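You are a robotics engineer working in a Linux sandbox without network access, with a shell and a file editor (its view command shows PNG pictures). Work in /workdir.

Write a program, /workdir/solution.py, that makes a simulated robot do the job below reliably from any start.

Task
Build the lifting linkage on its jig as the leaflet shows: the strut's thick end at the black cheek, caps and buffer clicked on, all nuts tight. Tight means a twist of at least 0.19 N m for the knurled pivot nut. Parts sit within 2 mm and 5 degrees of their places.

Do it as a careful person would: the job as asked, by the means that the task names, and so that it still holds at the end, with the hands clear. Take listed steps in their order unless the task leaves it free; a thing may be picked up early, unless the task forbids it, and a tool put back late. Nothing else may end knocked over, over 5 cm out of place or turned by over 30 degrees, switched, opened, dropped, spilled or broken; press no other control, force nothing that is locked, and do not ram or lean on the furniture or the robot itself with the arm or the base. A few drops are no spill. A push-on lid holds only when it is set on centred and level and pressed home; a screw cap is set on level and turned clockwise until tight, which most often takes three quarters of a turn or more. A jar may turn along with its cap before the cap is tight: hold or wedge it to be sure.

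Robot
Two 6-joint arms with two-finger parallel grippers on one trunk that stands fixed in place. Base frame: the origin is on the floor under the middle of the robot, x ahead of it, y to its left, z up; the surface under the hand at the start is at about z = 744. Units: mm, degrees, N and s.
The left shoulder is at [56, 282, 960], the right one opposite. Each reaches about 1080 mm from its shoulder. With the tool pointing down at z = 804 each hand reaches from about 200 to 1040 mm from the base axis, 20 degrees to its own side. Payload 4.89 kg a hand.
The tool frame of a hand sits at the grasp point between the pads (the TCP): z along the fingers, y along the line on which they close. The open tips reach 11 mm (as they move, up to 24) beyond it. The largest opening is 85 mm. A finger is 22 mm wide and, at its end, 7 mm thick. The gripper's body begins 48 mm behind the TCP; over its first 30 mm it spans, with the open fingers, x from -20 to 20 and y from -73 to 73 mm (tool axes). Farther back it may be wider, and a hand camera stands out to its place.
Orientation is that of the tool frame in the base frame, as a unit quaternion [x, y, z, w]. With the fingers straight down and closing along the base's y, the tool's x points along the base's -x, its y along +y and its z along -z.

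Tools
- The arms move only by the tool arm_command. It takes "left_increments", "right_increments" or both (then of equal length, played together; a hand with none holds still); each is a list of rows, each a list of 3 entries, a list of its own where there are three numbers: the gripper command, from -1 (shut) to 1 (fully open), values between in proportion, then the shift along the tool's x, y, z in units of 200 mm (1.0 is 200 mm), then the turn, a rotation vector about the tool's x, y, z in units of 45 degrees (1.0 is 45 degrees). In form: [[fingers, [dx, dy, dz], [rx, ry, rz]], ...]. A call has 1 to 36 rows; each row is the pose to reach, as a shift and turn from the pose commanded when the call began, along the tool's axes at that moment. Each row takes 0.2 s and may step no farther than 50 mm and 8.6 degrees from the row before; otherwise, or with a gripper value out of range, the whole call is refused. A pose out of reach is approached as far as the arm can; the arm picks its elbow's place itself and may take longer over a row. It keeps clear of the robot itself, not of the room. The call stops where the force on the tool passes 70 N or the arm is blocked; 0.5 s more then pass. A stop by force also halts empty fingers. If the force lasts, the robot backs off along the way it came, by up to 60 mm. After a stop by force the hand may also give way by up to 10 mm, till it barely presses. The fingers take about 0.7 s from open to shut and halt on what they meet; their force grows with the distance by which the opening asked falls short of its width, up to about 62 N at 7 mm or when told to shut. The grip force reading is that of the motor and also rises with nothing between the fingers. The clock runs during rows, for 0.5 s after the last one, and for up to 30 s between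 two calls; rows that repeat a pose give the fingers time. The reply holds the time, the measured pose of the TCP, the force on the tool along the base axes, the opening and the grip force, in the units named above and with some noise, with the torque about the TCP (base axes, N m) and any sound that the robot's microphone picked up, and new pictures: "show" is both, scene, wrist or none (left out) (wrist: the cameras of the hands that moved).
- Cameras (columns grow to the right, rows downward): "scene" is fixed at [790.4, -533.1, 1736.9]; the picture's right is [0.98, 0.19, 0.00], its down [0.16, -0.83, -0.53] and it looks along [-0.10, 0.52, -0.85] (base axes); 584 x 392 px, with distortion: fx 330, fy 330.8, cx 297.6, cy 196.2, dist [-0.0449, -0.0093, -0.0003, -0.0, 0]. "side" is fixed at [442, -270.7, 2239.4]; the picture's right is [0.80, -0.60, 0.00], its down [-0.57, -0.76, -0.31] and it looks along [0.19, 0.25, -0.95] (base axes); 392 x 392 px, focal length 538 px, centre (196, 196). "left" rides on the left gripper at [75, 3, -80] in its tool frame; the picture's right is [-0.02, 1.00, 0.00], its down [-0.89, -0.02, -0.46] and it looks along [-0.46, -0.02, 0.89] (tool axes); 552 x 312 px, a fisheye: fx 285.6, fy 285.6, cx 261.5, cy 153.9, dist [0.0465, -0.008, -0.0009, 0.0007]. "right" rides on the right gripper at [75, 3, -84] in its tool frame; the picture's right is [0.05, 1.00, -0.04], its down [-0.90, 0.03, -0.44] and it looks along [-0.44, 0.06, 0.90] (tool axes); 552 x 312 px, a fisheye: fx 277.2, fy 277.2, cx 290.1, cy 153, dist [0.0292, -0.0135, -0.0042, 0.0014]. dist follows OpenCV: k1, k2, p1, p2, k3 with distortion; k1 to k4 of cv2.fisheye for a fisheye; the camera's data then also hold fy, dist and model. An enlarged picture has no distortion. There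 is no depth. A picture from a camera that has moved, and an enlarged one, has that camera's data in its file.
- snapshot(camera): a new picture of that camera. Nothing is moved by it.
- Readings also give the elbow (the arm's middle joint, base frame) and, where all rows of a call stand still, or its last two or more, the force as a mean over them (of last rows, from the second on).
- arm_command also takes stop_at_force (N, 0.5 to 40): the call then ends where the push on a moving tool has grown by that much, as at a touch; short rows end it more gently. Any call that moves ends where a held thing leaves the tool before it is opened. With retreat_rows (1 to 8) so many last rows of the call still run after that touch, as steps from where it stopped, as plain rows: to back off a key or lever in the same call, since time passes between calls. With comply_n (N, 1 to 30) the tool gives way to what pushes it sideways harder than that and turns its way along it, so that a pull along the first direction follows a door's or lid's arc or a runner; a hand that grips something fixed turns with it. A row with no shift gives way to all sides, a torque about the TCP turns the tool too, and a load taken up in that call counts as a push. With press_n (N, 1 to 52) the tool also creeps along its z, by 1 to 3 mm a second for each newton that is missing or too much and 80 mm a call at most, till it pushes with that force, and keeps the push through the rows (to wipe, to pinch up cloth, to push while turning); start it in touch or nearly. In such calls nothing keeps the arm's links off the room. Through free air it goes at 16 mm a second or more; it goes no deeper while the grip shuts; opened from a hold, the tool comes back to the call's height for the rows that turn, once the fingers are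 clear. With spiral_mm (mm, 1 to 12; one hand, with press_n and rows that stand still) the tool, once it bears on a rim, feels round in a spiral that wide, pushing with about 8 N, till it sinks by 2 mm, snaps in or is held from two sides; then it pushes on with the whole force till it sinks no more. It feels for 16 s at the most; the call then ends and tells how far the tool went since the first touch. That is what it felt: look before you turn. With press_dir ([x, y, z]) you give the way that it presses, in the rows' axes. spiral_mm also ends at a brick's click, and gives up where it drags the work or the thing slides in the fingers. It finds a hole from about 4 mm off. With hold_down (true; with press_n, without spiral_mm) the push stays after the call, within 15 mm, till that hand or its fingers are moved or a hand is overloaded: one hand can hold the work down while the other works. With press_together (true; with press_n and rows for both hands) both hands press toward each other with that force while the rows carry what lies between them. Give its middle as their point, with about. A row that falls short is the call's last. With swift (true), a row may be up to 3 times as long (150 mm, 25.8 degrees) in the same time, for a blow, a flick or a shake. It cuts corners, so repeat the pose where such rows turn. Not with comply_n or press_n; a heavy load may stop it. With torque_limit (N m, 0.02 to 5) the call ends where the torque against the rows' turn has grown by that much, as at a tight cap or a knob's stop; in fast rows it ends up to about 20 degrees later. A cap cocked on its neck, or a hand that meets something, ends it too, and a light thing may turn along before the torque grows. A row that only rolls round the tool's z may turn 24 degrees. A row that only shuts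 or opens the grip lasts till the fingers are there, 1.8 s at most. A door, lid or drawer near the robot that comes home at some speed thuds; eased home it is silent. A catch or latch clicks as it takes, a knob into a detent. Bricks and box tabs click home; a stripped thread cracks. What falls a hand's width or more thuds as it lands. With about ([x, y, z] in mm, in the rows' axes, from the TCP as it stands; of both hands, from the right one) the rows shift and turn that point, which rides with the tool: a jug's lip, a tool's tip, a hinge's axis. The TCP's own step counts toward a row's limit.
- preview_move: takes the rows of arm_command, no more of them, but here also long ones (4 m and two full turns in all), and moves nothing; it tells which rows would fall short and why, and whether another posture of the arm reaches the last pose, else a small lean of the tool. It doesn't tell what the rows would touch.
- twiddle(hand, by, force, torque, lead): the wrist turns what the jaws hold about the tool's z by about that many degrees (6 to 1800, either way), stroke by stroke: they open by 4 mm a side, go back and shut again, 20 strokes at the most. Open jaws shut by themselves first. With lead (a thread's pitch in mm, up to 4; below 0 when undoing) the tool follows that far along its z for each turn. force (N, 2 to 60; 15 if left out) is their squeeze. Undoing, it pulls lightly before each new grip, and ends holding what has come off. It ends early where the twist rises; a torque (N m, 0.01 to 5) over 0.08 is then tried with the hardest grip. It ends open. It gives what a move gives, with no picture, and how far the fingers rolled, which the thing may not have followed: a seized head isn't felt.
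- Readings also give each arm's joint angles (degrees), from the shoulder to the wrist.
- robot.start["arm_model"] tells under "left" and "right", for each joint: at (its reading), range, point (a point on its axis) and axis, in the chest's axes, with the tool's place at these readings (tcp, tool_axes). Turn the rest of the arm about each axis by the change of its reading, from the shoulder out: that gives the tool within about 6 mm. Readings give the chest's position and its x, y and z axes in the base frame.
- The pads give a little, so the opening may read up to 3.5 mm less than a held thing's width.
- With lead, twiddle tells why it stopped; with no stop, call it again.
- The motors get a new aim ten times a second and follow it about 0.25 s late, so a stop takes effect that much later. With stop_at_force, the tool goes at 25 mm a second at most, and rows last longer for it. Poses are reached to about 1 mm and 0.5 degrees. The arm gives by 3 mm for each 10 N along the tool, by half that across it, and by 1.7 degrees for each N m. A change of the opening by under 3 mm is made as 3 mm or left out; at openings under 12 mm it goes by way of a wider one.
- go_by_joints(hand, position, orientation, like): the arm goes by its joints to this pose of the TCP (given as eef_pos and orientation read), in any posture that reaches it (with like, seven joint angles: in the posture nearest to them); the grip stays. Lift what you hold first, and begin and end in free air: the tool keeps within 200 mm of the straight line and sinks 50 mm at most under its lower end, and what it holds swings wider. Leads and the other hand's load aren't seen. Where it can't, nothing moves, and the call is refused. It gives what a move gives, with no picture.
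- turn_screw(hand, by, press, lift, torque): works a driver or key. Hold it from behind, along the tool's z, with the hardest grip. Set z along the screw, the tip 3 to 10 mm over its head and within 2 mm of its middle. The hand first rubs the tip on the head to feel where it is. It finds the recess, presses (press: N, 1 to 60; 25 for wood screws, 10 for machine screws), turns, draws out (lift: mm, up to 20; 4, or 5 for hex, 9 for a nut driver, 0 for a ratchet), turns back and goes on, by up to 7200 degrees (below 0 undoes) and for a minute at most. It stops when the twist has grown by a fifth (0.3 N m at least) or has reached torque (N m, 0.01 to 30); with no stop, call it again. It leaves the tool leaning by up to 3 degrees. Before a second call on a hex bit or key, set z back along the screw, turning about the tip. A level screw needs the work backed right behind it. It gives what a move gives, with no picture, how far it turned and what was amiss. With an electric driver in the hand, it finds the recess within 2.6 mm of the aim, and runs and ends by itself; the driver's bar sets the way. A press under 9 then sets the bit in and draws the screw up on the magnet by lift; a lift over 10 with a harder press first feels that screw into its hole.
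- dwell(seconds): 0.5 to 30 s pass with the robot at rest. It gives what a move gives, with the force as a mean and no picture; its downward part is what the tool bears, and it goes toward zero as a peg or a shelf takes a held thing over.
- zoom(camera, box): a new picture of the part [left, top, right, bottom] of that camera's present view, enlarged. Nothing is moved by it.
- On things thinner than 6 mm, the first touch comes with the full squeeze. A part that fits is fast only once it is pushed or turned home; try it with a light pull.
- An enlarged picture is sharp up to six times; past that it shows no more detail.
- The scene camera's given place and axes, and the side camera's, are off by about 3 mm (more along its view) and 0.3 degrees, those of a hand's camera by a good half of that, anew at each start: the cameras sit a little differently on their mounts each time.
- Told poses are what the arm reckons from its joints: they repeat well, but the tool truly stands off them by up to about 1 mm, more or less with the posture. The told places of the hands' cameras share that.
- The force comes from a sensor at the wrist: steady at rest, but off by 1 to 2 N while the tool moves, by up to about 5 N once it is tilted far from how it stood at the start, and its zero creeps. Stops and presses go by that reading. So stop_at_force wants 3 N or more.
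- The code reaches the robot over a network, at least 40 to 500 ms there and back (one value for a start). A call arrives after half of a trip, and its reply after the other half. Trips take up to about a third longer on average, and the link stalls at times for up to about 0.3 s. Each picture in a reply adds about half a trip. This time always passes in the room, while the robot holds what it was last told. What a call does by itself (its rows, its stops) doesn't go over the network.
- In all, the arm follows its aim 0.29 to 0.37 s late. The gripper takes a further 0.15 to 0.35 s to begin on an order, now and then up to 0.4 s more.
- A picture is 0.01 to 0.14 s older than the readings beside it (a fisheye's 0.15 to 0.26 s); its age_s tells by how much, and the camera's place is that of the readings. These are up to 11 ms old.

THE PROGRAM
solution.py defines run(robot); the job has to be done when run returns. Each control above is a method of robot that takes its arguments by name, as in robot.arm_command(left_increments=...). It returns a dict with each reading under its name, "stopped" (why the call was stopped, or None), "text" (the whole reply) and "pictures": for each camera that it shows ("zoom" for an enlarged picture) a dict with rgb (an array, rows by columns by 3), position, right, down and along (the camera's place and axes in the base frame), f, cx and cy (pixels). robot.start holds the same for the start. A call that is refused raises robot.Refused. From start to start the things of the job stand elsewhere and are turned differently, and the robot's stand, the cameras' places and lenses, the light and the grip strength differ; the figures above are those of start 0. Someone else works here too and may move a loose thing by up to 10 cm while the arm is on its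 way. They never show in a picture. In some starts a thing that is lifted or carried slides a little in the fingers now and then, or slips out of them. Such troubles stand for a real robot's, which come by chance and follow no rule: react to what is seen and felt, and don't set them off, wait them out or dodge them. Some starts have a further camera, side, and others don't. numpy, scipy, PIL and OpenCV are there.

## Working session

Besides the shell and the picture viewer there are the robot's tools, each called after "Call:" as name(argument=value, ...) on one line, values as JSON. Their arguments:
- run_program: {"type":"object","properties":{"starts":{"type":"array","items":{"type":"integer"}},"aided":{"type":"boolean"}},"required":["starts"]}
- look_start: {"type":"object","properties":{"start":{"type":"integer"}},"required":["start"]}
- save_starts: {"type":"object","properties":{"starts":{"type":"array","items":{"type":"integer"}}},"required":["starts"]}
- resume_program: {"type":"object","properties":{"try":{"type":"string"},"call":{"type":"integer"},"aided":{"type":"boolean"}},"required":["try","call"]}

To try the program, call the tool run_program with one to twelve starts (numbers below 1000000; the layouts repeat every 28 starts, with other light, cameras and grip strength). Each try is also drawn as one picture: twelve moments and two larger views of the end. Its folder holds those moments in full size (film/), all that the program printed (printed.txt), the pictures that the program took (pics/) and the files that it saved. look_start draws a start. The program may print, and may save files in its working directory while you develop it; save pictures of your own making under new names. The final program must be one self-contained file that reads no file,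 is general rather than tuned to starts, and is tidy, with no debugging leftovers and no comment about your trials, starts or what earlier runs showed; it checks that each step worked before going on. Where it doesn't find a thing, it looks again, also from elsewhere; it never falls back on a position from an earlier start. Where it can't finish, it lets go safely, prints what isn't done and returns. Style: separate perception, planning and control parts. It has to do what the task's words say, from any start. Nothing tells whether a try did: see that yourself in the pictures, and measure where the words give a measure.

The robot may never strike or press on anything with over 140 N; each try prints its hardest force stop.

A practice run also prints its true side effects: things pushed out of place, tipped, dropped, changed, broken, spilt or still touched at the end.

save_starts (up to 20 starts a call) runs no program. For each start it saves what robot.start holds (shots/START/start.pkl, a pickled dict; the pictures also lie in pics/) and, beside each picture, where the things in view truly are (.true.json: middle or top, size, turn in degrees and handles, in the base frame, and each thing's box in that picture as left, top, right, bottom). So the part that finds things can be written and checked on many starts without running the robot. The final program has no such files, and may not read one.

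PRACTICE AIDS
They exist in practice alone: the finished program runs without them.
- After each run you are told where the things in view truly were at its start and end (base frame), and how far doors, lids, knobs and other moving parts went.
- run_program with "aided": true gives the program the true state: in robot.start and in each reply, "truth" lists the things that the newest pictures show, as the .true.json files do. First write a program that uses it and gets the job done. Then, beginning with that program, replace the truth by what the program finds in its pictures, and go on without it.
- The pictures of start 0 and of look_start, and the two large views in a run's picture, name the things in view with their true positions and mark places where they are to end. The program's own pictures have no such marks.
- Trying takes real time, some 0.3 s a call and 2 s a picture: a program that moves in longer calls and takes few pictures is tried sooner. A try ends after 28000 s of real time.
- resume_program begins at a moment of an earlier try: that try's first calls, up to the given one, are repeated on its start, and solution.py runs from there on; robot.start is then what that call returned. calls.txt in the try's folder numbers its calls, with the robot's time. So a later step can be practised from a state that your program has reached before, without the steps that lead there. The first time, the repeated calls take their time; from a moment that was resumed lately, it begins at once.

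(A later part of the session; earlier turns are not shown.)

```bash
cd /workdir && cat dev/src/20_models.py dev/src/10_geometry.py
```

```text
# ======================================================================================
# Models of the hand, the jig and the parts
# ======================================================================================

FULL_OPENING = 85.4
FIRM = 52.0
POINTING_DOWN = turn(y=180)


def tip_reach(opening):
    """How far the fingertips stand beyond the TCP; the fingers swing on links."""
    return np.sqrt(57.5 ** 2 - (37 - (FULL_OPENING - opening) / 2) ** 2) - 33


def finger_solids(opening):
    """Both fingers and the palm, in the tool frame."""
    y, tip = opening / 2, tip_reach(opening)
    link = shift(0, 13.2, -77.5) @ turn(x=-np.degrees(np.arcsin((y - 5.7) / 57.5)))
    finger = (box((-11, 11), (y, y + 8), (tip - 38, tip))
              + box((-8, 8), (y + 8, y + 15), (tip - 32, tip - 10))
              + box((-14, 14), (y + 2, y + 22), (tip - 46, tip - 32))
              + box((-14, 14), (y + 14, y + 32), (-85, tip - 44))
              + box((-20, 20), (-6, 6), (0, 63.5)).at(link))
    return finger + finger.at(turn(z=180)) + box((-38, 38), (-42, 42), (-150, -66), 30)


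def finger_points(opening):
    """Points on the hand's outside, its camera included, in the tool frame."""
    y, tip = opening / 2, tip_reach(opening)
    levels = ((0, 11, 8), (5, 11, 8), (10, 11, 13), (17, 11, 15), (25, 11, 17), (33, 14, 21),
              (40, 20, 25), (46, 20, 32), (60, 20, 34))
    finger = np.vstack([lattice(np.linspace(-x, x, 6), np.linspace(y, y + out, 3), [tip - back])
                        for back, x, out in levels])
    body = lattice(np.linspace(-55, 100, 14), [-20, 0, 20], [-66])
    return np.vstack([finger, finger * (1, -1, 1), body])


POCKET_X, PIN_Y, EYE_X = 140.0, 42.0, 122.4
JIG_HEIGHT = 10.0
BARREL_RADIUS = 9.3
THREAD_PITCH, THREAD_LENGTH = 1.5, 9.0
JIG_HALF = (204.0, 84.0)
PINS = ((0, -PIN_Y), (0, PIN_Y))
COLUMN_STUD, HEAD_STUD, BUFFER_PEG = (18, -10), (-18, 10), (-14, 0)

# The jig's frame lies in the middle of its top face, with x from COLUMN to HEAD.
JIG_MARKS = np.vstack([frame(24, 50, 0, (s * POCKET_X, 0)) for s in (-1, 1)]
                      + [frame(30, 8, 0, (s * 62, -72)) for s in (-1, 1)]
                      + [ring(5.35, 0.2, at) for at in product((-194, 194), (-74, 74))])
JIG_RIM = frame(*JIG_HALF, 0, corner=8)
JIG_GUIDES = union((box((-35.3, 35.3), (62.3, 69.3), (0, 6.7))
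                    + box((28.3, 35.3), (45, 62.3), (0, 6.7))
                    + box((-35.3, -28.3), (45, 62.3), (0, 6.7))).at(shift(x) @ turn(z=angle))
                   for x in (-POCKET_X, POCKET_X) for angle in (0, 180))
JIG_SOLIDS = JIG_GUIDES + box(*[(-half, half) for half in JIG_HALF], (-JIG_HEIGHT, 0), 6)


@dataclass(frozen=True, eq=False)
class Grasp:
    tool: np.ndarray                # the tool's pose in the part's frame
    width: float
    cost: float
    slack: float = 7.0              # by how much wider the fingers come and go

    @property
    def opening(self):
        return self.width + self.slack

    @cached_property
    def points(self):
        """The outside of the hand, open and shut, in the tool frame."""
        return np.vstack([finger_points(self.opening), finger_points(self.width)[::3]])


def grasps(at, width, floor, yaws=(0,), pitches=(0,), depth=7.0, cost=0.0, about=np.eye(4)):
    """Grasps of a point, pitched about the closing axis, with the fingertips kept above a floor."""
    result = []
    for yaw, pitch in product(yaws, sorted({sign * pitch for pitch in pitches for sign in (-1, 1)})):
        slant = np.radians(abs(pitch))
        beyond = min(depth, (at[2] - floor - 11 * np.sin(slant)) / np.cos(slant))
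        aside = np.sign(pitch) * min(5.0, 11 * np.tan(slant)) * (beyond < 3)
        tool = (shift(*at) @ about @ turn(z=yaw) @ POINTING_DOWN @ turn(y=pitch)
                @ shift(aside, 0, beyond + abs(aside) * np.tan(slant) - tip_reach(width)))
        result.append(Grasp(tool, width, cost))
    return result


def plate_grasps():
    """Grasps across a cheek; the shallow ones serve where it leans with one edge on the bench."""
    return [grasp for y in (0, -12, 12, -24, 24, -36, 36)
            for floor, pitches, cost in ((1.3, (0, 8, 16), 0), (4.2, (0,), 20))
            for grasp in grasps((0, y, 4.5), 56, floor, (-90, 90), pitches, cost=cost + (y / 16) ** 2)]


ROUND_PITCHES = (0, 8, 16, 24, 32, 40)


@dataclass(frozen=True, eq=False)
class Kind:
    """A kind of part. Its frame has z upward when the part is built in."""
    name: str
    count: int
    solids: Solids
    edges: np.ndarray
    face: float                     # height of the flat outline by which it is searched for
    colours: tuple                  # pairs of a colour's name and points that show it
    least_support: float            # below this, a fit from afar is taken for something else
    grasps: list
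    pushes: tuple                   # where fingertips can push it home: x, y, z and their opening
    symmetries: tuple = (np.eye(4),)
    rests: tuple = (0.0,)           # heights of its frame over the bench, as it may be found
    rolls: tuple = (0,)             # the angles about its length at which it may lie or be let go
    least_close_support: float = 0.45
    ribs: tuple = ()                # lines that show well only when it stands on its edge

    def edges_in(self, pose):
        return np.vstack([self.edges, *self.ribs]) if abs(pose[2, 2]) < 0.3 else self.edges

    def landmarks(self, pose):
        """The edges by which it is recognized; those of the strut look the same however it is rolled."""
        return STRUT_SHAFT if self is STRUT else self.edges_in(pose)

    @cached_property
    def radius(self):
        return norm(self.edges[:, :2], axis=1).max()

    @cached_property
    def skin(self):
        return self.solids.skin()

    @cached_property
    def middle(self):
        return self.face / 2 * UP

    @cached_property
    def tumbles(self):
        """The turns about its middle by which it may have come to lie after a fall."""
        if self.is_round:
            turns = [turn(z=angle) @ turn(y=tilt) for tilt in range(0, 181, 30)
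                     for angle in (range(0, 360, 20 if tilt == 90 else 30) if tilt % 180 else [0])]
        else:
            depth, length = np.ptp(self.edges[:, 1::-1], axis=0)
            rolls = np.union1d(self.rolls, np.linspace(-20, 20, 3 + 2 * int(depth / 60)))
            turns = [turn(y=pitch) @ turn(x=roll) for roll in ([0] if self is STRUT else rolls)
                     for pitch in np.linspace(-16, 16, 3 + 2 * int(length / 50))]
        return [shift(*self.middle) @ turned @ shift(*-self.middle) for turned in turns]

    @property
    def footing(self):
        return self.colours[0][1]

    @property
    def is_round(self):
        return self.symmetries is ANY_TURN


ANY_TURN = tuple(turn(z=angle) for angle in range(0, 360, 15))
HALF_TURN = (np.eye(4), turn(z=180))
PLATE = box((-28, 28), (-62, 62), (0, 7.6), 5)
PLATE_RIM = frame(28, 62, 7.4, corner=6)


def pinned_cheek(name, colour, stud, pegs):
    solids = PLATE + post(7, (8, 15), stud) + post(4, (15, 28.3), stud)
    edges = [PLATE_RIM, ring(7, 14.6, stud), ring(4, 28.3, stud), ring(2.7, 29.6, stud)]
    for at in PINS:
        solids += post(6, (8, 39.7), at) + post(5, (39.7, 55.7), at)
        edges += [ring(6, 39.7, at), ring(4.6, 55.7, at), ring(3.6, 56.5, at),
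                  outline(6, (*at, 20), (*at, 38), 3)]
    for at in pegs:
        solids += post(4, (8, 15.6), at)
        edges += [ring(4, 15.6, at), ring(2.7, 17, at)]
    by_pin = [grasp for at in PINS for grasp in grasps(
        (*at, 33), 12, 10, range(0, 360, 45), (0, 15, 30), depth=12, cost=8)]
    by_pin = [grasp for grasp in by_pin
              if solids.distance(carry(grasp.tool, finger_points(grasp.opening))).min() > 2]
    return Kind(name, 1, solids, np.vstack(edges), 7.4,
                ((colour, lattice((-20, 20), (-54, -30, 30, 54), [8])),), 0.52, plate_grasps() + by_pin,
                tuple((*at, 56.5, 0) for at in PINS))


def outer_cheek(name, colour):
    edges = np.vstack([frame(28, 62, 8, corner=6)] + [ring(6.3, 8, at) for at in PINS])
    return Kind(name, 1, PLATE, edges, 8.0, ((colour, lattice((-18, 18), (-52, -20, 20, 52), [8])),),
                0.55, plate_grasps(), ((0, -19, 8, 0), (0, 19, 8, 0)), HALF_TURN, rests=(12.0, 0.0))


def linkage_bar():
    """One that has fallen on its side is taken by its faces, leant over and let drop flat."""
    eyes = ((-POCKET_X, 0), (POCKET_X, 0))
    solids = box((-128, 128), (-13, 13), (0, 21.5)) + union(post(16.4, (0, 21), at) for at in eyes)
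    top = np.vstack([ring(*rim, at) for at in eyes for rim in ((9.9, 21), (10.9, 22), (16.4, 21.5))]
                    + [line((-124, y, 21.5), (124, y, 21.5), 5) for y in (-12.9, 12.9)])
    holds = [grasp for x in (0, -15, 15, -30, 30, -45, 45)
             for floor, pitches, cost in ((3, (0, 10, 20), 0), (12, (0,), 20))
             for grasp in grasps((x, 0, 12), 26, floor, (0,), pitches, 9, cost + (x / 10) ** 2)]
    holds += [grasp for x, roll in product((0, -30, 30), (-90, 90))
              for grasp in grasps((x, 0, 11), 22, 0, depth=1, cost=(x / 10) ** 2, about=turn(x=roll))]
    return Kind("linkage bar", 2, solids, np.vstack([top, edges_at(shift(z=21.5) @ turn(x=180), top)]), 21.5,
                (("metal", lattice(range(-120, 121, 30), [0], [16])),), 0.54, holds,
                ((-118, 0, 22, 0), (118, 0, 22, 0)), HALF_TURN,
                rolls=(0, -42, 42, 90), least_close_support=0.48)


# The strut's frame lies on its axis between the eyes, with x from the thick end to the rod's.
# The lines across its shaft lie inside it, and so count only in its flat outline.
STRUT_SHAFT = np.vstack([outline(BARREL_RADIUS, (-105, 0, 0), (17, 0, 0), 2.5),
                         outline(3.9, (24, 0, 0), (104, 0, 0), 3),
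                         *(edges_at(turn(y=90), ring(9.4, x)) for x in (-60, -31.5)),
                         *(line((x, -8, 0), (x, 8, 0), 1) for x in (-107, -60, -31.5, 18)),
                         *(line((x, -2, 0), (x, 2, 0), 0.7) for x in (-130, 130))])
STRUT_EYES = np.vstack([ring(radius, side * z, (x, 0)) for x in (-EYE_X, EYE_X) for side in (-1, 1)
                        for radius, z in ((4.4, 3.35), (5, 4), (8.4, 4), (9, 3.35))])


def gas_strut():
    solids = ((post(BARREL_RADIUS, (-108.4, 19.5)) + post(3.9, (-114, 114))).at(turn(y=90))
              + union(post(9, (-3.3, 3.3), (x, 0)) for x in (-EYE_X, EYE_X)))
    colours = (("black", lattice((-100, -85, -70, -20, -5, 10), [0], [0])),
               ("white", lattice((-50, -46, -42), [0], [0])))
    holds = grasps((-30, 0, 0), 18.6, -11, (0, 180), (0, 12, 24))
    holds += [grasp for x, cost in ((-30, 2), (-60, 16), (0, 16)) for roll in range(-90, 90, 10)
              for grasp in grasps((x, 0, 0), 18.6, -4, (0, 180), cost=cost, about=turn(x=roll))]
    return Kind("gas strut", 1, solids, np.vstack([STRUT_EYES, STRUT_SHAFT]), 0.0, colours, 0.52, holds,
                ((-90, 0, BARREL_RADIUS, 0), (95, 0, 3.9, 0)), (np.eye(4), turn(x=180)),
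                rests=(20.0, 12.0), rolls=tuple(range(-80, 91, 10)))


def plug(name, count, colour, radius, height, chamfer):
    """A closed plastic cylinder that is pushed on to a stud."""
    shoulder, top = height - chamfer, radius - chamfer
    edges = [ring(radius, shoulder), ring(top, height), ring(radius, 0.3), ring(4.6, 0),
             outline(radius, (0, 0, 1), (0, 0, shoulder))]
    return Kind(name, count, post(radius, (0, shoulder)) + post(top, (shoulder, height)),
                np.vstack(edges), shoulder, ((colour, ring(top / 2, height)[::4, :3]),), 0.56,
                grasps((0, 0, 0.6 * height), 2 * radius, 1.5, pitches=ROUND_PITCHES),
                ((0, 0, height, 0),), ANY_TURN)


COLUMN_CHEEK = pinned_cheek("pinned column cheek", "black", COLUMN_STUD, [BUFFER_PEG])
HEAD_CHEEK = pinned_cheek("pinned head cheek", "white", HEAD_STUD, [])
OUTER_COLUMN_CHEEK = outer_cheek("outer column cheek", "black")
OUTER_HEAD_CHEEK = outer_cheek("outer head cheek", "white")
BAR = linkage_bar()
STRUT = gas_strut()
CAP = plug("eye cap", 2, "red", 7.9, 9.6, 1.1)
BUFFER = plug("buffer", 1, "yellow", 9.5, 19.6, 2.0)
BUSH = Kind("flanged bush", 4, post(14, (0, 2.7)) + post(9.5, (2.7, 23.7)),
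            np.vstack([ring(13.9, 2.7), ring(9.5, 23.7), ring(8.3, 25.6), ring(6.9, 25.6),
                       ring(13.9, 0.3), ring(6.9, 0), outline(9.5, (0, 0, 8), (0, 0, 23))]),
            24.6, (("bronze", ring(8.2, 25)[::4, :3]), ("hole", ring(2, 25)[::5, :3])), 0.39,
            grasps((0, 0, 17), 19, 6, pitches=ROUND_PITCHES, depth=9), ((0, 0, 3, 22),), ANY_TURN)
NUT = Kind("knurled pivot nut", 4, post(13.9, (0, 12)),
           np.vstack([ring(5.3, 12), ring(13.8, 12), ring(5.3, 0), ring(13.2, 0)]),
           12.0, (("metal", ring(9.5, 12)[::4, :3]), ("hole", ring(1.5, 12)[::5, :3])), 0.63,
           grasps((0, 0, 7), 27.8, 2.5, pitches=ROUND_PITCHES), ((0, 0, 12, 15),), ANY_TURN,
           least_close_support=0.36,
           ribs=tuple(edges_at(turned, line((13.8, 0, 1), (13.8, 0, 11))) for turned in ANY_TURN))
KINDS = (COLUMN_CHEEK, HEAD_CHEEK, OUTER_COLUMN_CHEEK, OUTER_HEAD_CHEEK, BAR, STRUT,
         CAP, BUFFER, BUSH, NUT)

# Each colour as a share of white, and the least and the most by which the light may scale it.
COLOURS = {"white": ((0.9, 0.88, 0.85), 0.7, 1.5), "black": ((0.25, 0.25, 0.25), 0.2, 1.6),
           "metal": ((0.55, 0.54, 0.52), 0.6, 2.0), "hole": ((0.05, 0.05, 0.04), 0.0, 4.0),
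           "red": ((0.82, 0.26, 0.18), 0.6, 1.4), "yellow": ((0.95, 0.78, 0.2), 0.7, 1.4),
           "bronze": ((0.43, 0.36, 0.19), 0.6, 1.6)}


@dataclass(frozen=True, eq=False)
class Seat:
    """Where a part belongs, in the jig's frame."""
    kind: Kind
    where: str
    pose: np.ndarray
    entry: float                    # how far above its place the part first meets a pin or a guide
    force: float = 15.0             # the push that it may take to get there

    @property
    def clicks(self):
        return self.kind in (CAP, BUFFER)

    def __str__(self):
        return f"{self.kind.name} {self.where}"


def leaflet():
    """The seats in the order of the leaflet."""
    column, head = shift(-POCKET_X), shift(POCKET_X)
    studs = {"column": column @ shift(*COLUMN_STUD), "head": head @ shift(*HEAD_STUD)}
    rows = {"rear": PIN_Y, "front": -PIN_Y}
    pins = {f"on the {row} {end} pin": cheek @ shift(0, y)
            for end, cheek in (("column", column), ("head", head)) for row, y in rows.items()}
    slant = np.degrees(np.arctan2(*place_of(studs["head"])[1::-1]))
    return [Seat(COLUMN_CHEEK, "in its pocket", column, 6.7),
            Seat(HEAD_CHEEK, "in its pocket", head, 6.7),
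            Seat(STRUT, "on the studs", shift(z=19) @ turn(z=slant), 14.6),
            *(Seat(CAP, f"on the {end} stud", raised(stud, 23), 6.6, FIRM) for end, stud in studs.items()),
            Seat(BUFFER, "on its peg", column @ shift(*BUFFER_PEG, 8), 9.0, FIRM),
            *(Seat(BUSH, where, raised(pin, 8), 48.5) for where, pin in pins.items()),
            *(Seat(BAR, f"on the {row} bushes", shift(0, y, 11.2), 22.4, FIRM) for row, y in rows.items()),
            Seat(OUTER_COLUMN_CHEEK, "on its pins", raised(column, 33.6), 22.9),
            Seat(OUTER_HEAD_CHEEK, "on its pins", raised(head, 33.6), 22.9),
            *(Seat(NUT, where, raised(pin, 41.6), 14.9) for where, pin in pins.items())]
"""Builds the lifting linkage on its jig, in the order that the leaflet shows.

Perception fits edge models of the parts to pictures from the hands' cameras.
Planning picks a hand, a grasp and, where needed, a place to set a part down in between.
Control moves the hands and does the guarded contacts. The job ties these together.
Units are mm, degrees and N; a pose is a 4 x 4 matrix.
"""
from contextlib import suppress
from dataclasses import dataclass
from functools import cached_property
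from itertools import cycle, product
from operator import itemgetter

import cv2
import numpy as np
from numpy.linalg import inv, norm
from scipy import ndimage
from scipy.optimize import least_squares
from scipy.sparse.csgraph import dijkstra
from scipy.spatial.transform import Rotation

# ======================================================================================
# Geometry
# ======================================================================================

UP = np.array([0.0, 0.0, 1.0])


def shift(x=0.0, y=0.0, z=0.0):
    pose = np.eye(4)
    pose[:3, 3] = x, y, z
    return pose


def turn(x=0.0, y=0.0, z=0.0):
    """The pose of a rotation vector."""
    pose = np.eye(4)
    pose[:3, :3] = cv2.Rodrigues(np.radians([x, y, z], dtype=float))[0]
    return pose


def place_of(pose):
    return pose[:3, 3]


def turn_of(pose):
    return Rotation.from_matrix(pose[:3, :3]).as_rotvec(degrees=True)


def heading(pose):
    return np.degrees(np.arctan2(pose[1, 0], pose[0, 0]))


def angle_between(a, b):
    return np.degrees(np.arctan2(norm(np.cross(a, b)), a @ b))


def tilt_of(pose):
    return angle_between(pose[:3, 2], UP)


def swing(a, b):
    """The shortest rotation vector that takes direction a to direction b."""
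    axis = np.cross(a, b)
    return axis / max(norm(axis), 1e-12) * angle_between(a, b)


def moved(pose, by=(0, 0, 0), turned=(0, 0, 0)):
    """The pose turned about its own origin and shifted, both along the outer frame's axes."""
    result = turn(*turned) @ pose
    result[:3, 3] = place_of(pose) + by
    return result


def raised(pose, height):
    return shift(z=height) @ pose


def midway(first, second):
    return moved(first, (place_of(second) - place_of(first)) / 2, turn_of(second @ inv(first)) / 2)


def carry(pose, points):
    return np.asarray(points, float) @ pose[:3, :3].T + place_of(pose)


def lattice(*axes):
    return np.stack(np.meshgrid(*axes, indexing="ij"), -1).reshape(-1, len(axes)).astype(float)


class Solids:
    """A union of prisms with rounded corners, each given as (pose, half sizes, corner radius)."""

    def __init__(self, prisms=()):
        self.prisms = list(prisms)

    def __add__(self, other):
        return Solids(self.prisms + other.prisms)

    def at(self, pose):
        return Solids((pose @ own, half, corner) for own, half, corner in self.prisms)

    def near(self, point, reach):
        return Solids(p for p in self.prisms if norm(place_of(p[0]) - point) < reach + norm(p[1]))

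    @cached_property
    def _arrays(self):
        return [np.array(column, np.float32) for column in zip(*self.prisms)]

    def distance(self, points):
        """The signed distance of each point from the union."""
        if not self.prisms:
            return np.full(len(points), 1e3)
        poses, half, corner = self._arrays
        local = (np.float32(points) - poses[:, None, :3, 3]) @ poses[:, :3, :3]
        x, y, z = np.moveaxis(np.abs(local) - half[:, None], -1, 0)
        corner = corner[:, None]
        return self._outside(self._outside(x + corner, y + corner) - corner, z).min(0)

    @staticmethod
    def _outside(a, b):
        return np.sqrt(np.maximum(a, 0) ** 2 + np.maximum(b, 0) ** 2) + np.maximum(a, b).clip(None, 0)

    def skin(self, spacing=7.0):
        """Points along the upright faces of the prisms."""
        points = []
        for pose, half, corner in self.prisms:
            grid = lattice(*[np.linspace(-h, h, 2 * int(h / spacing) + 3) for h in half[:2]],
                           np.linspace(-half[2], half[2], int(2 * half[2] / spacing) + 2))
            grid = grid[np.isclose(abs(grid[:, :2]), half[:2]).any(1)]
            core = grid[:, :2].clip(corner - half[:2], half[:2] - corner)
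            outward = grid[:, :2] - core
            grid[:, :2] = core + corner * outward / (norm(outward, axis=1, keepdims=True) + 1e-9)
            points.append(carry(pose, grid))
        return np.vstack(points)

    def hide(self, points, eye):
        """Which points cannot be seen from the eye."""
        length = norm(eye - points, axis=1)
        rays = (eye - points) / length[:, None]
        gone = np.full(len(points), 0.8)
        hidden = np.zeros(len(points), bool)
        while (todo := np.flatnonzero(~hidden & (gone < length))).size:
            gap = self.distance(points[todo] + rays[todo] * gone[todo, None])
            hidden[todo] = gap < -0.25
            gone[todo] += np.maximum(gap, 0.8 + 0.03 * gone[todo].clip(None, 80))
        return hidden


def box(xs, ys, zs, corner=0.0):
    low, high = np.sort(np.array([xs, ys, zs], float)).T
    return Solids([(shift(*(low + high) / 2), (high - low) / 2, corner)])


def post(radius, zs, at=(0, 0)):
    return box(*[(middle - radius, middle + radius) for middle in at], zs, radius)


def union(solids):
    return sum(solids, Solids())


# An edge sample is a row: point (3), tangent (3) and, where the edge is a cylinder's outline,
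# the signed radius by which it stands off that point on the cylinder's axis.

def ring(radius, z, at=(0, 0)):
    angles = np.linspace(0, 2 * np.pi, int(20 + 2 * radius), endpoint=False)
    cos, sin, zero = np.cos(angles), np.sin(angles), 0 * angles
    return np.c_[at[0] + radius * cos, at[1] + radius * sin, z + zero, -sin, cos, zero, zero]


def line(start, end, spacing=2.5, radius=0.0):
    span = np.subtract(end, start, dtype=float)
    count = max(3, int(norm(span) / spacing))
    points = start + np.outer((np.arange(count) + 0.5) / count, span)
    return np.c_[points, np.tile(np.r_[span / norm(span), radius], (count, 1))]


def outline(radius, start, end, spacing=1.5):
    return np.vstack([line(start, end, spacing, sign * radius) for sign in (-1, 1)])


def frame(half_x, half_y, z, at=(0, 0), corner=1.0):
    x, y = half_x - corner, half_y - corner
    sides = [line((-x, s * half_y, z), (x, s * half_y, z)) for s in (-1, 1)]
    sides += [line((s * half_x, -y, z), (s * half_x, y, z)) for s in (-1, 1)]
    return edges_at(shift(*at), np.vstack(sides))


def edges_at(pose, edges):
    return np.c_[carry(pose, edges[:, :3]), edges[:, 3:6] @ pose[:3, :3].T, edges[:, 6]]
```

```bash
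cd /workdir && cat dev/src/37_scene.py dev/build.py dev/drv.py dev/ed.py
```

```text
@dataclass(eq=False)
class Part:
    kind: Kind
    pose: np.ndarray
    seat: Seat = None               # where it has been built in
    has_clicked: bool = False

    @property
    def solids(self):
        return self.kind.solids.at(self.pose)

    @property
    def points(self):
        return carry(self.pose, self.kind.skin)

    @property
    def middle(self):
        return carry(self.pose, self.kind.middle)

    @property
    def is_toppled(self):
        return self.kind.is_round and tilt_of(self.pose) > 40

    def is_over(self, pose):
        """Whether it would come into this pose by sinking straight down."""
        here = carry(self.pose, self.kind.footing)
        return not self.is_toppled and any(
            abs(here - carry(pose @ symmetry, self.kind.footing))[:, :2].max() < 2.5
            for symmetry in self.kind.symmetries)


class Scene:
    """What is known of the bench, the jig and the parts."""

    def __init__(self, jig, survey):
        self.jig = jig
        self.bench = jig[2, 3] - JIG_HEIGHT
        self.parts = []
        self.felt = Solids()
        self._take_in(survey)
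        self.map_bench(survey)

    @property
    def points(self):
        """Points on the jig and on all parts."""
        return np.vstack([carry(self.jig, JIG_RIM[:, :3])] + [part.points for part in self.parts])

    def map_bench(self, survey):
        """Maps the bare bench, and how high the things that are not parts may stand."""
        bare = survey.bare_bench(self.bench, self.points)
        top = survey.covered_by(np.argwhere(bare)[::50, ::-1] + survey.corner, 0)
        others = opened(top & ~bare, 3) & ~survey.covered_by(carry(self.jig, JIG_RIM[:, :3]), 8)
        bulky = others.copy()
        for part in self.parts:
            under = survey.covered_by(part.points, 12)
            bulky &= ~under
            if not part.kind.rests[0]:
                bare |= under & others
                others &= ~under
        depth = inland(opened(bulky, 25))
        self.corner = survey.corner
        self.room = inland(bare)
        self.leeway = inland(top & (depth == 0)) - inland(~top) - depth     # from its edge and tall things
        self.relief = np.float32(np.where(depth > 0, np.minimum(80 + 2.5 * depth, 300),
                                          5 * opened(others, 5)))

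    def _take_in(self, survey):
        """Adds the parts that the survey shows lying the right way up."""
        for kind in KINDS:
            for fit in survey.find(kind, self.bench + np.array(kind.rests)):
                part = Part(kind, fit.pose)
                if fit.support > kind.least_support and self.missing(kind) and self.is_new(part):
                    self._add(part)

    def _add(self, part):
        """Adds a part, no lower than the bench lets it lie."""
        part.pose = raised(part.pose, max(self.bench - part.points[:, 2].min(), 0))
        self.parts.append(part)

    def is_new(self, part):
        """Whether this part would lie where nothing else is known to be."""
        inside = carry(part.pose, part.kind.footing - 2.5 * UP)
        return np.mean(self.solids().distance(inside) < 1) < 0.3 and all(
            norm((other.middle - part.middle) * (1, 1, 0.4)) > 12
            for other in self.loose() if abs(other.kind.radius - part.kind.radius) < 40)

    def is_on_bench(self, part):
        """Whether this part would lie on the bench and outside tall things; a lost cheek is mapped as one."""
        leeway, radius = sample(self.leeway, part.points[:, :2] - self.corner, -100), part.kind.radius
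        return leeway.min() > -min(radius + 10, 40) and (radius < 100 or np.median(leeway) > 15)

    def misfit(self, part):
        """By how many mm this part would float in the air or be sunk into something."""
        gap = self.solids().distance(part.points).min()
        fixed = JIG_SOLIDS.at(self.jig) + union(other.solids for other in self.parts if other.seat)
        over_bench = part.points[:, 2].min() - self.bench
        stand = 22 if sample(self.relief, part.points[:, :2] - self.corner).any() else 0
        return max(-fixed.distance(part.points).min(), -over_bench, min(gap, over_bench - stand), 0)

    def confirm(self, part, views):
        """Takes in a supposed part, as these close views show it to lie; tells whether they bear it out."""
        kind = part.kind
        fit = identify(views, kind, part.pose, self.solids().near(part.middle, kind.radius + 64))
        upside_down = kind in (NUT, BAR) and fit.pose[2, 2] < 0
        part.pose = fit.pose @ shift(*2 * kind.middle) @ turn(x=180) if upside_down else fit.pose
        is_there = (fit.support > kind.least_close_support + 0.05 and fit.seen > 60
                    and (kind.is_round or colours_agree(views, kind, part.pose))
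                    and self.is_new(part) and self.is_on_bench(part) and self.misfit(part) < 3.5)
        if is_there:
            self._add(part)
        return is_there

    def gone_from(self, survey, place):
        """The loose parts near this place that the survey does not show where they were."""
        fits = {part: survey.fit(part.kind, part.pose)
                for part in self.loose() if norm(part.middle - place) < 200}
        return [part for part, fit in fits.items() if fit.seen and fit.support < 0.8 * part.kind.least_support
                or abs(carry(fit.pose, part.kind.skin) - part.points)[:, :2].max() > 3]

    def strays(self, survey):
        """The places of small things where the bench should be bare, from the survey's middle outward."""
        covered = ~survey.bare_bench(self.bench, self.points)
        cells = np.dstack(np.indices(covered.shape)[::-1])
        covered &= sample(self.free_room(), cells + survey.corner - self.corner) > 3
        stats, middles = cv2.connectedComponentsWithStats(np.uint8(opened(covered, 4)))[2:]
        middles = middles[stats[:, cv2.CC_STAT_AREA] < 1500]
        return survey.corner + middles[norm(2 * middles - survey.size, axis=1).argsort()]

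    def suspects(self, survey, kind):
        """Poses near which a lost part of this kind may lie, the likeliest first."""
        heights = self.bench + np.arange(0, 56, 5 if kind.is_round else 10)
        if kind in (CAP, BUFFER, BUSH):
            fits = survey.find_by_hue(kind, heights)
        else:
            fits = [fit for fit in survey.find(kind, heights, 8) if self.is_new(Part(kind, fit.pose))]
            if kind is NUT:     # which shows no ring when it stands on its edge
                fits += [Fit(shift(*place, self.bench + 3), 0.6) for place in self.strays(survey)[:1]]
            fits.sort(key=lambda fit: self.misfit(Part(kind, fit.pose)) / 60 - fit.support)
        known = [part for part in self.parts if part.kind is kind or {kind, part.kind} == {BUFFER, BUSH}]
        chosen = []
        for part in (Part(kind, fit.pose) for fit in fits):
            is_apart = all(norm((other.middle - part.middle)[:2]) > 14 for other in known + chosen)
            if is_apart and self.is_on_bench(part):
                chosen.append(part)
        return [part.pose for part in chosen]

    def missing(self, kind):
        return kind.count - sum(part.kind is kind for part in self.parts)

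    def is_filled(self, seat):
        return any(part.seat is seat for part in self.parts)

    def loose(self, kind=None):
        return [part for part in self.parts if part.seat is None and kind in (None, part.kind)]

    def in_the_way_of(self, seat):
        """The loose parts that lie where this seat's part has to go."""
        space = seat.kind.solids.at(self.jig @ seat.pose)
        return [part for part in self.loose() if space.distance(part.points).min() < 6]

    def crowding(self, parts):
        """The two loose parts that lie closest to these, if they lie within a finger's width."""
        space = union(part.solids for part in parts)
        gaps = {part: space.distance(part.points).min() for part in self.loose() if part not in parts}
        return [part for part in sorted(gaps, key=gaps.get)[:2] if gaps[part] < 22]

    def lying_high(self):
        """The loose parts that do not lie flat on the bench, so that something may be hidden under them."""
        return [part for part in self.loose()
                if part.points[:, 2].max() > self.bench + np.ptp(part.kind.skin[:, 2]) + 4]

    def solids(self, without=None):
        return JIG_SOLIDS.at(self.jig) + union(part.solids for part in self.parts if part is not without)

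    def heights(self, without):
        """A map of how high over the bench things stand."""
        heights = np.zeros_like(self.relief)
        prisms = [carry(pose, lattice(*zip(-half, half))) for pose, half, _ in self.solids(without).prisms]
        for corners in sorted(prisms, key=lambda corners: corners[:, 2].max()):
            hull = cv2.convexHull(np.int32(corners[:, :2] - self.corner))
            cv2.fillConvexPoly(heights, hull, corners[:, 2].max() - self.bench)
        return np.maximum(heights, self.relief)

    def free_room(self, without=None):
        """A map of how far the bench is bare around each place."""
        return np.minimum(self.room, inland(self.heights(without) == 0))

    def over_ground(self, points):
        """How far each point is above the bench or what else stands on it."""
        return points[:, 2] - self.bench - sample(self.relief, points[:, :2] - self.corner)

    def floor_under(self, points):
        """The height of the flat, bare surface that lies under all these points, if there is one."""
        if sample(self.room, points[:, :2] - self.corner).min() > 18:
            return self.bench
        on_jig = (abs(carry(inv(self.jig), points)[:, :2]) < (85, 68)).all()
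        return self.jig[2, 3] if on_jig else None

    def assembly_edges(self, without=None):
        """The edges of the jig and of what is built on it, in the jig's frame."""
        return np.vstack([JIG_MARKS] + [edges_at(part.seat.pose, part.kind.edges)
                                        for part in self.parts if part.seat and part is not without])
import sys, glob
src='\n\n'.join(open(f).read().strip('\n')+'\n' for f in sorted(glob.glob('/workdir/dev/src/*.py')))
open('/workdir/dev/sol.py','w').write(src)
for d in sys.argv[1:]: src+='\n\n'+open(f'/workdir/dev/{d}.py').read()
open('/workdir/solution.py','w').write(src)
def go(robot):
    job=restore(robot,'/workdir/runs/036_start56/state00.pkl',56)
    sc=job.scene; L=job.todo
    for k,spot in enumerate(((560,-430),(620,600))):
      try:
        part=min(sc.loose(NUT),key=lambda p:norm(p.middle[:2]-spot)); side='left' if spot[1]>0 else 'right'
        job.call_on(side); f=job.fitters[side]; h=f.hand
        g=NUT.grasps[0]; part.pose=shift(*place_of(part.pose))
        f.pick(Leg(part,side,g,np.eye(4),part.pose,False,0)); f.lift()
        goal=shift(*job.planner._open_spots(part)[0]+(0,0,14))@turn(y=90)@shift(z=-6)
        log('goal tool',lean_and_yaw(f.holding_at(goal)))
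        f.set_down(goal); log('TIPPED',k)
        job.find_anew(part)
        for _ in range(4):
            part=sc.loose(NUT)[-1]; log('  tilt',tilt_of(part.pose))
            if not part.is_toppled: break
            leg=job.planner.best_leg([part])
            if leg is None: break
            try: job.carry(leg,L[14])
            except Trouble: pass
      except Trouble: job.withdraw()
    job.withdraw()
def sub(p,a,b,n=1):
    p='/workdir/dev/src/'+p; s=open(p).read(); assert a in s,(p,a); open(p,'w').write(s.replace(a,b) if n==0 else s.replace(a,b,n))
def between(p,a,b,new):
    p='/workdir/dev/src/'+p; s=open(p).read(); i=s.index(a); j=s.index(b,i) if b else len(s); open(p,'w').write(s[:i]+new+s[j:])
```

```bash
cd /workdir && cat dev/dbg.py dev/short.py; for s in 21 49 77; do echo == $s; grep -n -i -E "leg|setback|seat " runs/048_start$s/log.txt | head -14 | cut -c1-220; done
```

```text
import pickle, time, sys, traceback
np.set_printoptions(suppress=True, precision=2, linewidth=200)
cv2.setNumThreads(1)
LOG=open('log.txt','a'); PICS=[]; NCALL=[0]; SPENT={}
def log(*a): print(*a,file=LOG,flush=True)
class Spy:
    def __init__(s,r): s._r=r; s.start=r.start; s.Refused=r.Refused
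    def __getattr__(s,n):
        f=getattr(s._r,n)
        def g(**k):
            t0=time.time(); r=f(**k); NCALL[0]+=1; dt=time.time()-t0; SPENT[n]=SPENT.get(n,0)+dt
            if n in ('zoom','snapshot'): return r
            h=k.get('hand') or ('left' if 'left_increments' in k else 'right')
            extra=[l for l in r['text'].split('\n') if not l.startswith(('left','right','chest','time'))]
            log('  #%d'%NCALL[0],n[:3],h[0],'rows',len(k.get(h+'_increments',[])),{a:(np.round(np.array(b,float),2).tolist()) for a,b in k.items() if 'incr' not in a and a!='hand'} or '','t',r.get('time'),'r%.0f'%dt,'p',r.get(h+'_eef_pos'),'F',r.get(h+'_contact_force'),'M',r.get(h+'_wrist_torque'),'o',r.get(h+'_opening'),r.get(h+'_gripper_force'),' | '.join(extra)[:330])
            return r
        return g
_vi=View.__init__
def _init(s,picture,camera,opening):
    _vi(s,picture,camera,opening); s.n=NCALL[0]
    PICS.append(dict(n=s.n,picture={k:v for k,v in picture.items() if k!='rgb'},told=camera.told_mount,mount=camera.mount,opening=opening,cam=id(camera)))
View.__init__=_init
def savepics(): pickle.dump(PICS,open('pics.pkl','wb')); pickle.dump(FITS,open('fits.pkl','wb'))
FITS=[]; DEPTH=[0]
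def _wrapfit(name):
    f=getattr(Matcher,name)
    def g(s,*a,**k):
        DEPTH[0]+=1; r=f(s,*a,**k); DEPTH[0]-=1
        fr=sys._getframe(1)
        while fr.f_code.co_name.startswith('<'): fr=fr.f_back
        who=fr.f_code.co_name
        if DEPTH[0]==0 and who not in ('fit','find_jig','calibrate','fitted'):
            A=k.get('axes',np.eye(3))
            FITS.append(dict(who=who,views=[v.n for v,_,_ in s.shown],edges=[np.float32(e) for _,e,_ in s.shown],guess=s.guess,pose=r.pose))
            log('   F%d'%(len(FITS)-1),who,'sup %.2f n %d'%(r.support,r.seen),(place_of(r.pose)-place_of(s.guess))@A,turn_of(r.pose@inv(s.guess))@A)
        return r
    setattr(Matcher,name,g)
_wrapfit('refine'); _wrapfit('search')
_ti=Trouble.__init__
def _tinit(s,*a,**k): _ti(s,*a,**k); log('TROUBLE',type(s).__name__,a[:1])
Trouble.__init__=_tinit
class _P(pickle.Pickler):
    def persistent_id(s,o):
        if isinstance(o,Spy): return ('robot',)
        if isinstance(o,Kind): return ('kind',o.name)
        if isinstance(o,type) and globals().get(o.__name__) is o and o.__module__==Job.__module__: return ('cls',o.__name__)
class _U(pickle.Unpickler):
    def persistent_load(s,i): return s.robot if i[0]=='robot' else globals()[i[1]] if i[0]=='cls' else [k for k in KINDS if k.name==i[1]][0]
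_jb=Job.build; _ALL=leaflet()
def _build(s,seat):
    log('SEAT',[str(x) for x in _ALL].index(str(seat)),seat,'call',NCALL[0],'cpu %.0f'%time.process_time(),{k:round(v) for k,v in SPENT.items()},'t=',max(h.reply['time'] for h in s.hands.values()))
    try:
        with open('state%02d.pkl'%([str(x) for x in _ALL].index(str(seat))),'wb') as f:
            import gzip
            with gzip.GzipFile(fileobj=f,mode='wb',compresslevel=1) as z: _P(z).dump(s)
    except Exception as e: log('nosave',e)
    savepics(); return _jb(s,seat)
Job.build=_build
_fp=Fitter.pick
def _pick(s,leg):
    part=leg.part
    a=part.pose@leg.taken_as@leg.grasp.tool
    log(' LEG',leg.side,part.kind.name,'last' if leg.is_last else 'stop','cost %.1f w %.0f'%(leg.cost,leg.grasp.width),place_of(part.pose).round(),lean_and_yaw(a).round(),'->',place_of(leg.goal).round(1),lean_and_yaw(leg.goal@leg.grasp.tool).round())
    return _fp(s,leg)
Fitter.pick=_pick
_fg=Fitter.gap
def _gap(s,g): r=_fg(s,g); log('   gap %.2f'%r); return r
Fitter.gap=_gap
_idf=identify
def identify(views,kind,guess,screens):
    r=_idf(views,kind,guess,screens); m=Matcher(views,kind.edges,r.pose,screens+kind.solids.at(r.pose))
    FITS.append(dict(who='identify',views=[v.n for v,_,_ in m.shown],all=[v.n for v in views],edges=[np.float32(e) for _,e,_ in m.shown],guess=guess,pose=r.pose,kind=kind.name,screens=screens.prisms))
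    log('   F%d identify'%(len(FITS)-1),[v.n for v in views]); return r
_sus=Scene.suspects
def _suspects(s,survey,kind):
    import gzip
    with gzip.open('scene%03d.pkl'%NCALL[0],'wb',compresslevel=1) as z: _P(z).dump((s,kind,[v.n for v in survey.views],survey.corner,survey.size,[v.camera.white for v in survey.views]))
    r=_sus(s,survey,kind); log('   SUSPECTS',NCALL[0],[place_of(p).round().tolist() for p in r[:4]]); return r
Scene.suspects=_suspects
def restore(robot,path,call):
    import gzip
    u=_U(gzip.open(path)); u.robot=robot; job=u.load()
    for h in job.hands.values(): h.reply=robot.start
    NCALL[0]=call
    return job
go=run
def run(robot):
    t=time.time()
    try: go(Spy(robot))
    except Exception: log(traceback.format_exc())
    finally: savepics(); log('END real %.0f cpu %.0f mem %d'%(time.time()-t,time.process_time(),__import__('resource').getrusage(0).ru_maxrss/1024))
_adv=Job.advance; _N={}
def _advance(s,seat):
    import gzip
    _N[str(seat)]=_N.get(str(seat),0)+1
    with gzip.open('adv%03d.pkl'%NCALL[0],'wb',compresslevel=1) as z: _P(z).dump(s)
    if _N[str(seat)]>(4 if seat.kind is STRUT else 2) or seat.kind is BUFFER: raise RuntimeError('enough')
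    return _adv(s,seat)
Job.advance=_advance
== 21
47:SEAT 0 pinned column cheek in its pocket call 74 cpu 99 {'snapshot': 2, 'arm_command': 113, 'zoom': 29} t= 227.7
49: LEG right pinned column cheek last cost 4.8 w 56 [ 923. -415.  739.] [-0. -0. 51.] -> [851.   20.2 748.7] [  0.  -0. -11.]
79:SEAT 1 pinned head cheek in its pocket call 94 cpu 100 {'snapshot': 2, 'arm_command': 144, 'zoom': 37} t= 274.7
82: LEG left pinned head cheek stop cost 30.6 w 12 [970. 128. 739.] [ -9. -12. -37.] -> [ 664.1 -107.5  738.7] [  8. -12.  34.]
103: LEG right pinned head cheek last cost 3.1 w 56 [ 664. -107.  739.] [ -0.  -0. -11.] -> [ 799.2 -255.   748.7] [  0.  -0. -11.]
131:SEAT 2 gas strut on the studs call 128 cpu 104 {'snapshot': 2, 'arm_command': 186, 'zoom': 49} t= 344.0
156: LEG right outer head cheek stop cost 0.8 w 56 [ 798. -548.  751.] [-1. -2. 44.] -> [ 692.1 -499.4  738.7] [ -0.  -0. -11.]
196: LEG left outer column cheek stop cost 1.0 w 56 [882. 249. 750.] [ 0. -0. 10.] -> [857.2 161.5 738.7] [ 0. -0. 10.]
294: LEG right gas strut stop cost 42.1 w 19 [ 585. -334.  753.] [-11. -17.  62.] -> [ 879.  -371.8  748. ] [ 5.  9. 62.]
338: LEG right gas strut stop cost 51.2 w 19 [ 584. -334.  753.] [ 4. 12. 62.] -> [ 624.8 -100.1  748.3] [ -9. -18.  62.]
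342: LEG right gas strut stop cost 52.8 w 19 [ 584. -333.  752.] [ 7. 17. 62.] -> [ 624.8 -100.1  748.3] [ -9. -18.  62.]
466: LEG right gas strut last cost 28.2 w 19 [632. -95. 750.] [ 7. 15. 62.] -> [ 825.1 -117.4  767.7] [ -5. -50.  84.]
== 49
43:SEAT 0 pinned column cheek in its pocket call 68 cpu 82 {'snapshot': 2, 'arm_command': 95, 'zoom': 24} t= 186.6
45: LEG right pinned column cheek last cost 4.9 w 56 [ 924. -414.  739.] [ 0. -0. 51.] -> [851.2  20.1 748.7] [ -0.  -0. -10.]
76:SEAT 1 pinned head cheek in its pocket call 88 cpu 83 {'snapshot': 2, 'arm_command': 127, 'zoom': 32} t= 233.0
79: LEG left pinned head cheek last cost 28.2 w 12 [972. 130. 739.] [-29.  -4. -82.] -> [ 800.6 -255.2  748.7] [ -5. -30. -10.]
119:SEAT 2 gas strut on the studs call 118 cpu 86 {'snapshot': 2, 'arm_command': 172, 'zoom': 37} t= 300.9
148: LEG right outer head cheek stop cost 0.7 w 56 [ 799. -547.  751.] [-1. -2. 44.] -> [ 694.6 -500.1  738.7] [ -0.  -0. -10.]
187: LEG right gas strut last cost 3.3 w 19 [ 594. -336.  760.] [-0. -1. 59.] -> [ 825.9 -117.5  767.7] [ -0.  -0. -96.]
200: LEG right gas strut stop cost 48.6 w 19 [ 585. -334.  754.] [ 4. 14. 63.] -> [ 622.  -120.7  748.3] [-5. -9. 63.]
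257: LEG right gas strut last cost 8.6 w 19 [ 624. -120.  748.] [-3. -8. 64.] -> [ 825.9 -117.5  767.7] [ 1. 10. 84.]
270: LEG right gas strut last cost 9.7 w 19 [ 624. -120.  750.] [ 9. 14. 64.] -> [ 825.9 -117.5  767.7] [ -1. -10.  84.]
283: LEG right gas strut last cost 12.7 w 19 [ 623. -120.  748.] [ 8. 15. 63.] -> [ 825.9 -117.5  767.7] [ -2. -20.  84.]
313: LEG right gas strut last cost 27.2 w 19 [ 626. -118.  750.] [ 5. 14. 66.] -> [ 825.9 -117.5  767.7] [ -5. -50.  84.]
396: LEG right gas strut last cost 14.0 w 19 [ 609. -107.  748.] [ 4.  6. 63.] -> [ 825.9 -117.5  767.7] [ -3. -30.  84.]
401: LEG left gas strut stop cost 51.3 w 19 [ 608. -108.  749.] [   5.   11. -117.] -> [826.8 329.7 748.3] [ 10.  -2. -10.]
== 77
35:SEAT 0 pinned column cheek in its pocket call 58 cpu 43 {'snapshot': 2, 'arm_command': 60, 'zoom': 21} t= 121.1
37: LEG right pinned column cheek last cost 4.8 w 56 [ 924. -416.  739.] [-0. -0. 51.] -> [851.2  20.1 749. ] [ -0.  -0. -11.]
70:SEAT 1 pinned head cheek in its pocket call 81 cpu 44 {'snapshot': 2, 'arm_command': 99, 'zoom': 29} t= 175.1
73: LEG left pinned head cheek last cost 28.3 w 12 [970. 129. 739.] [-30.  -4. -82.] -> [ 799.6 -255.1  749. ] [ -6. -29. -11.]
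```

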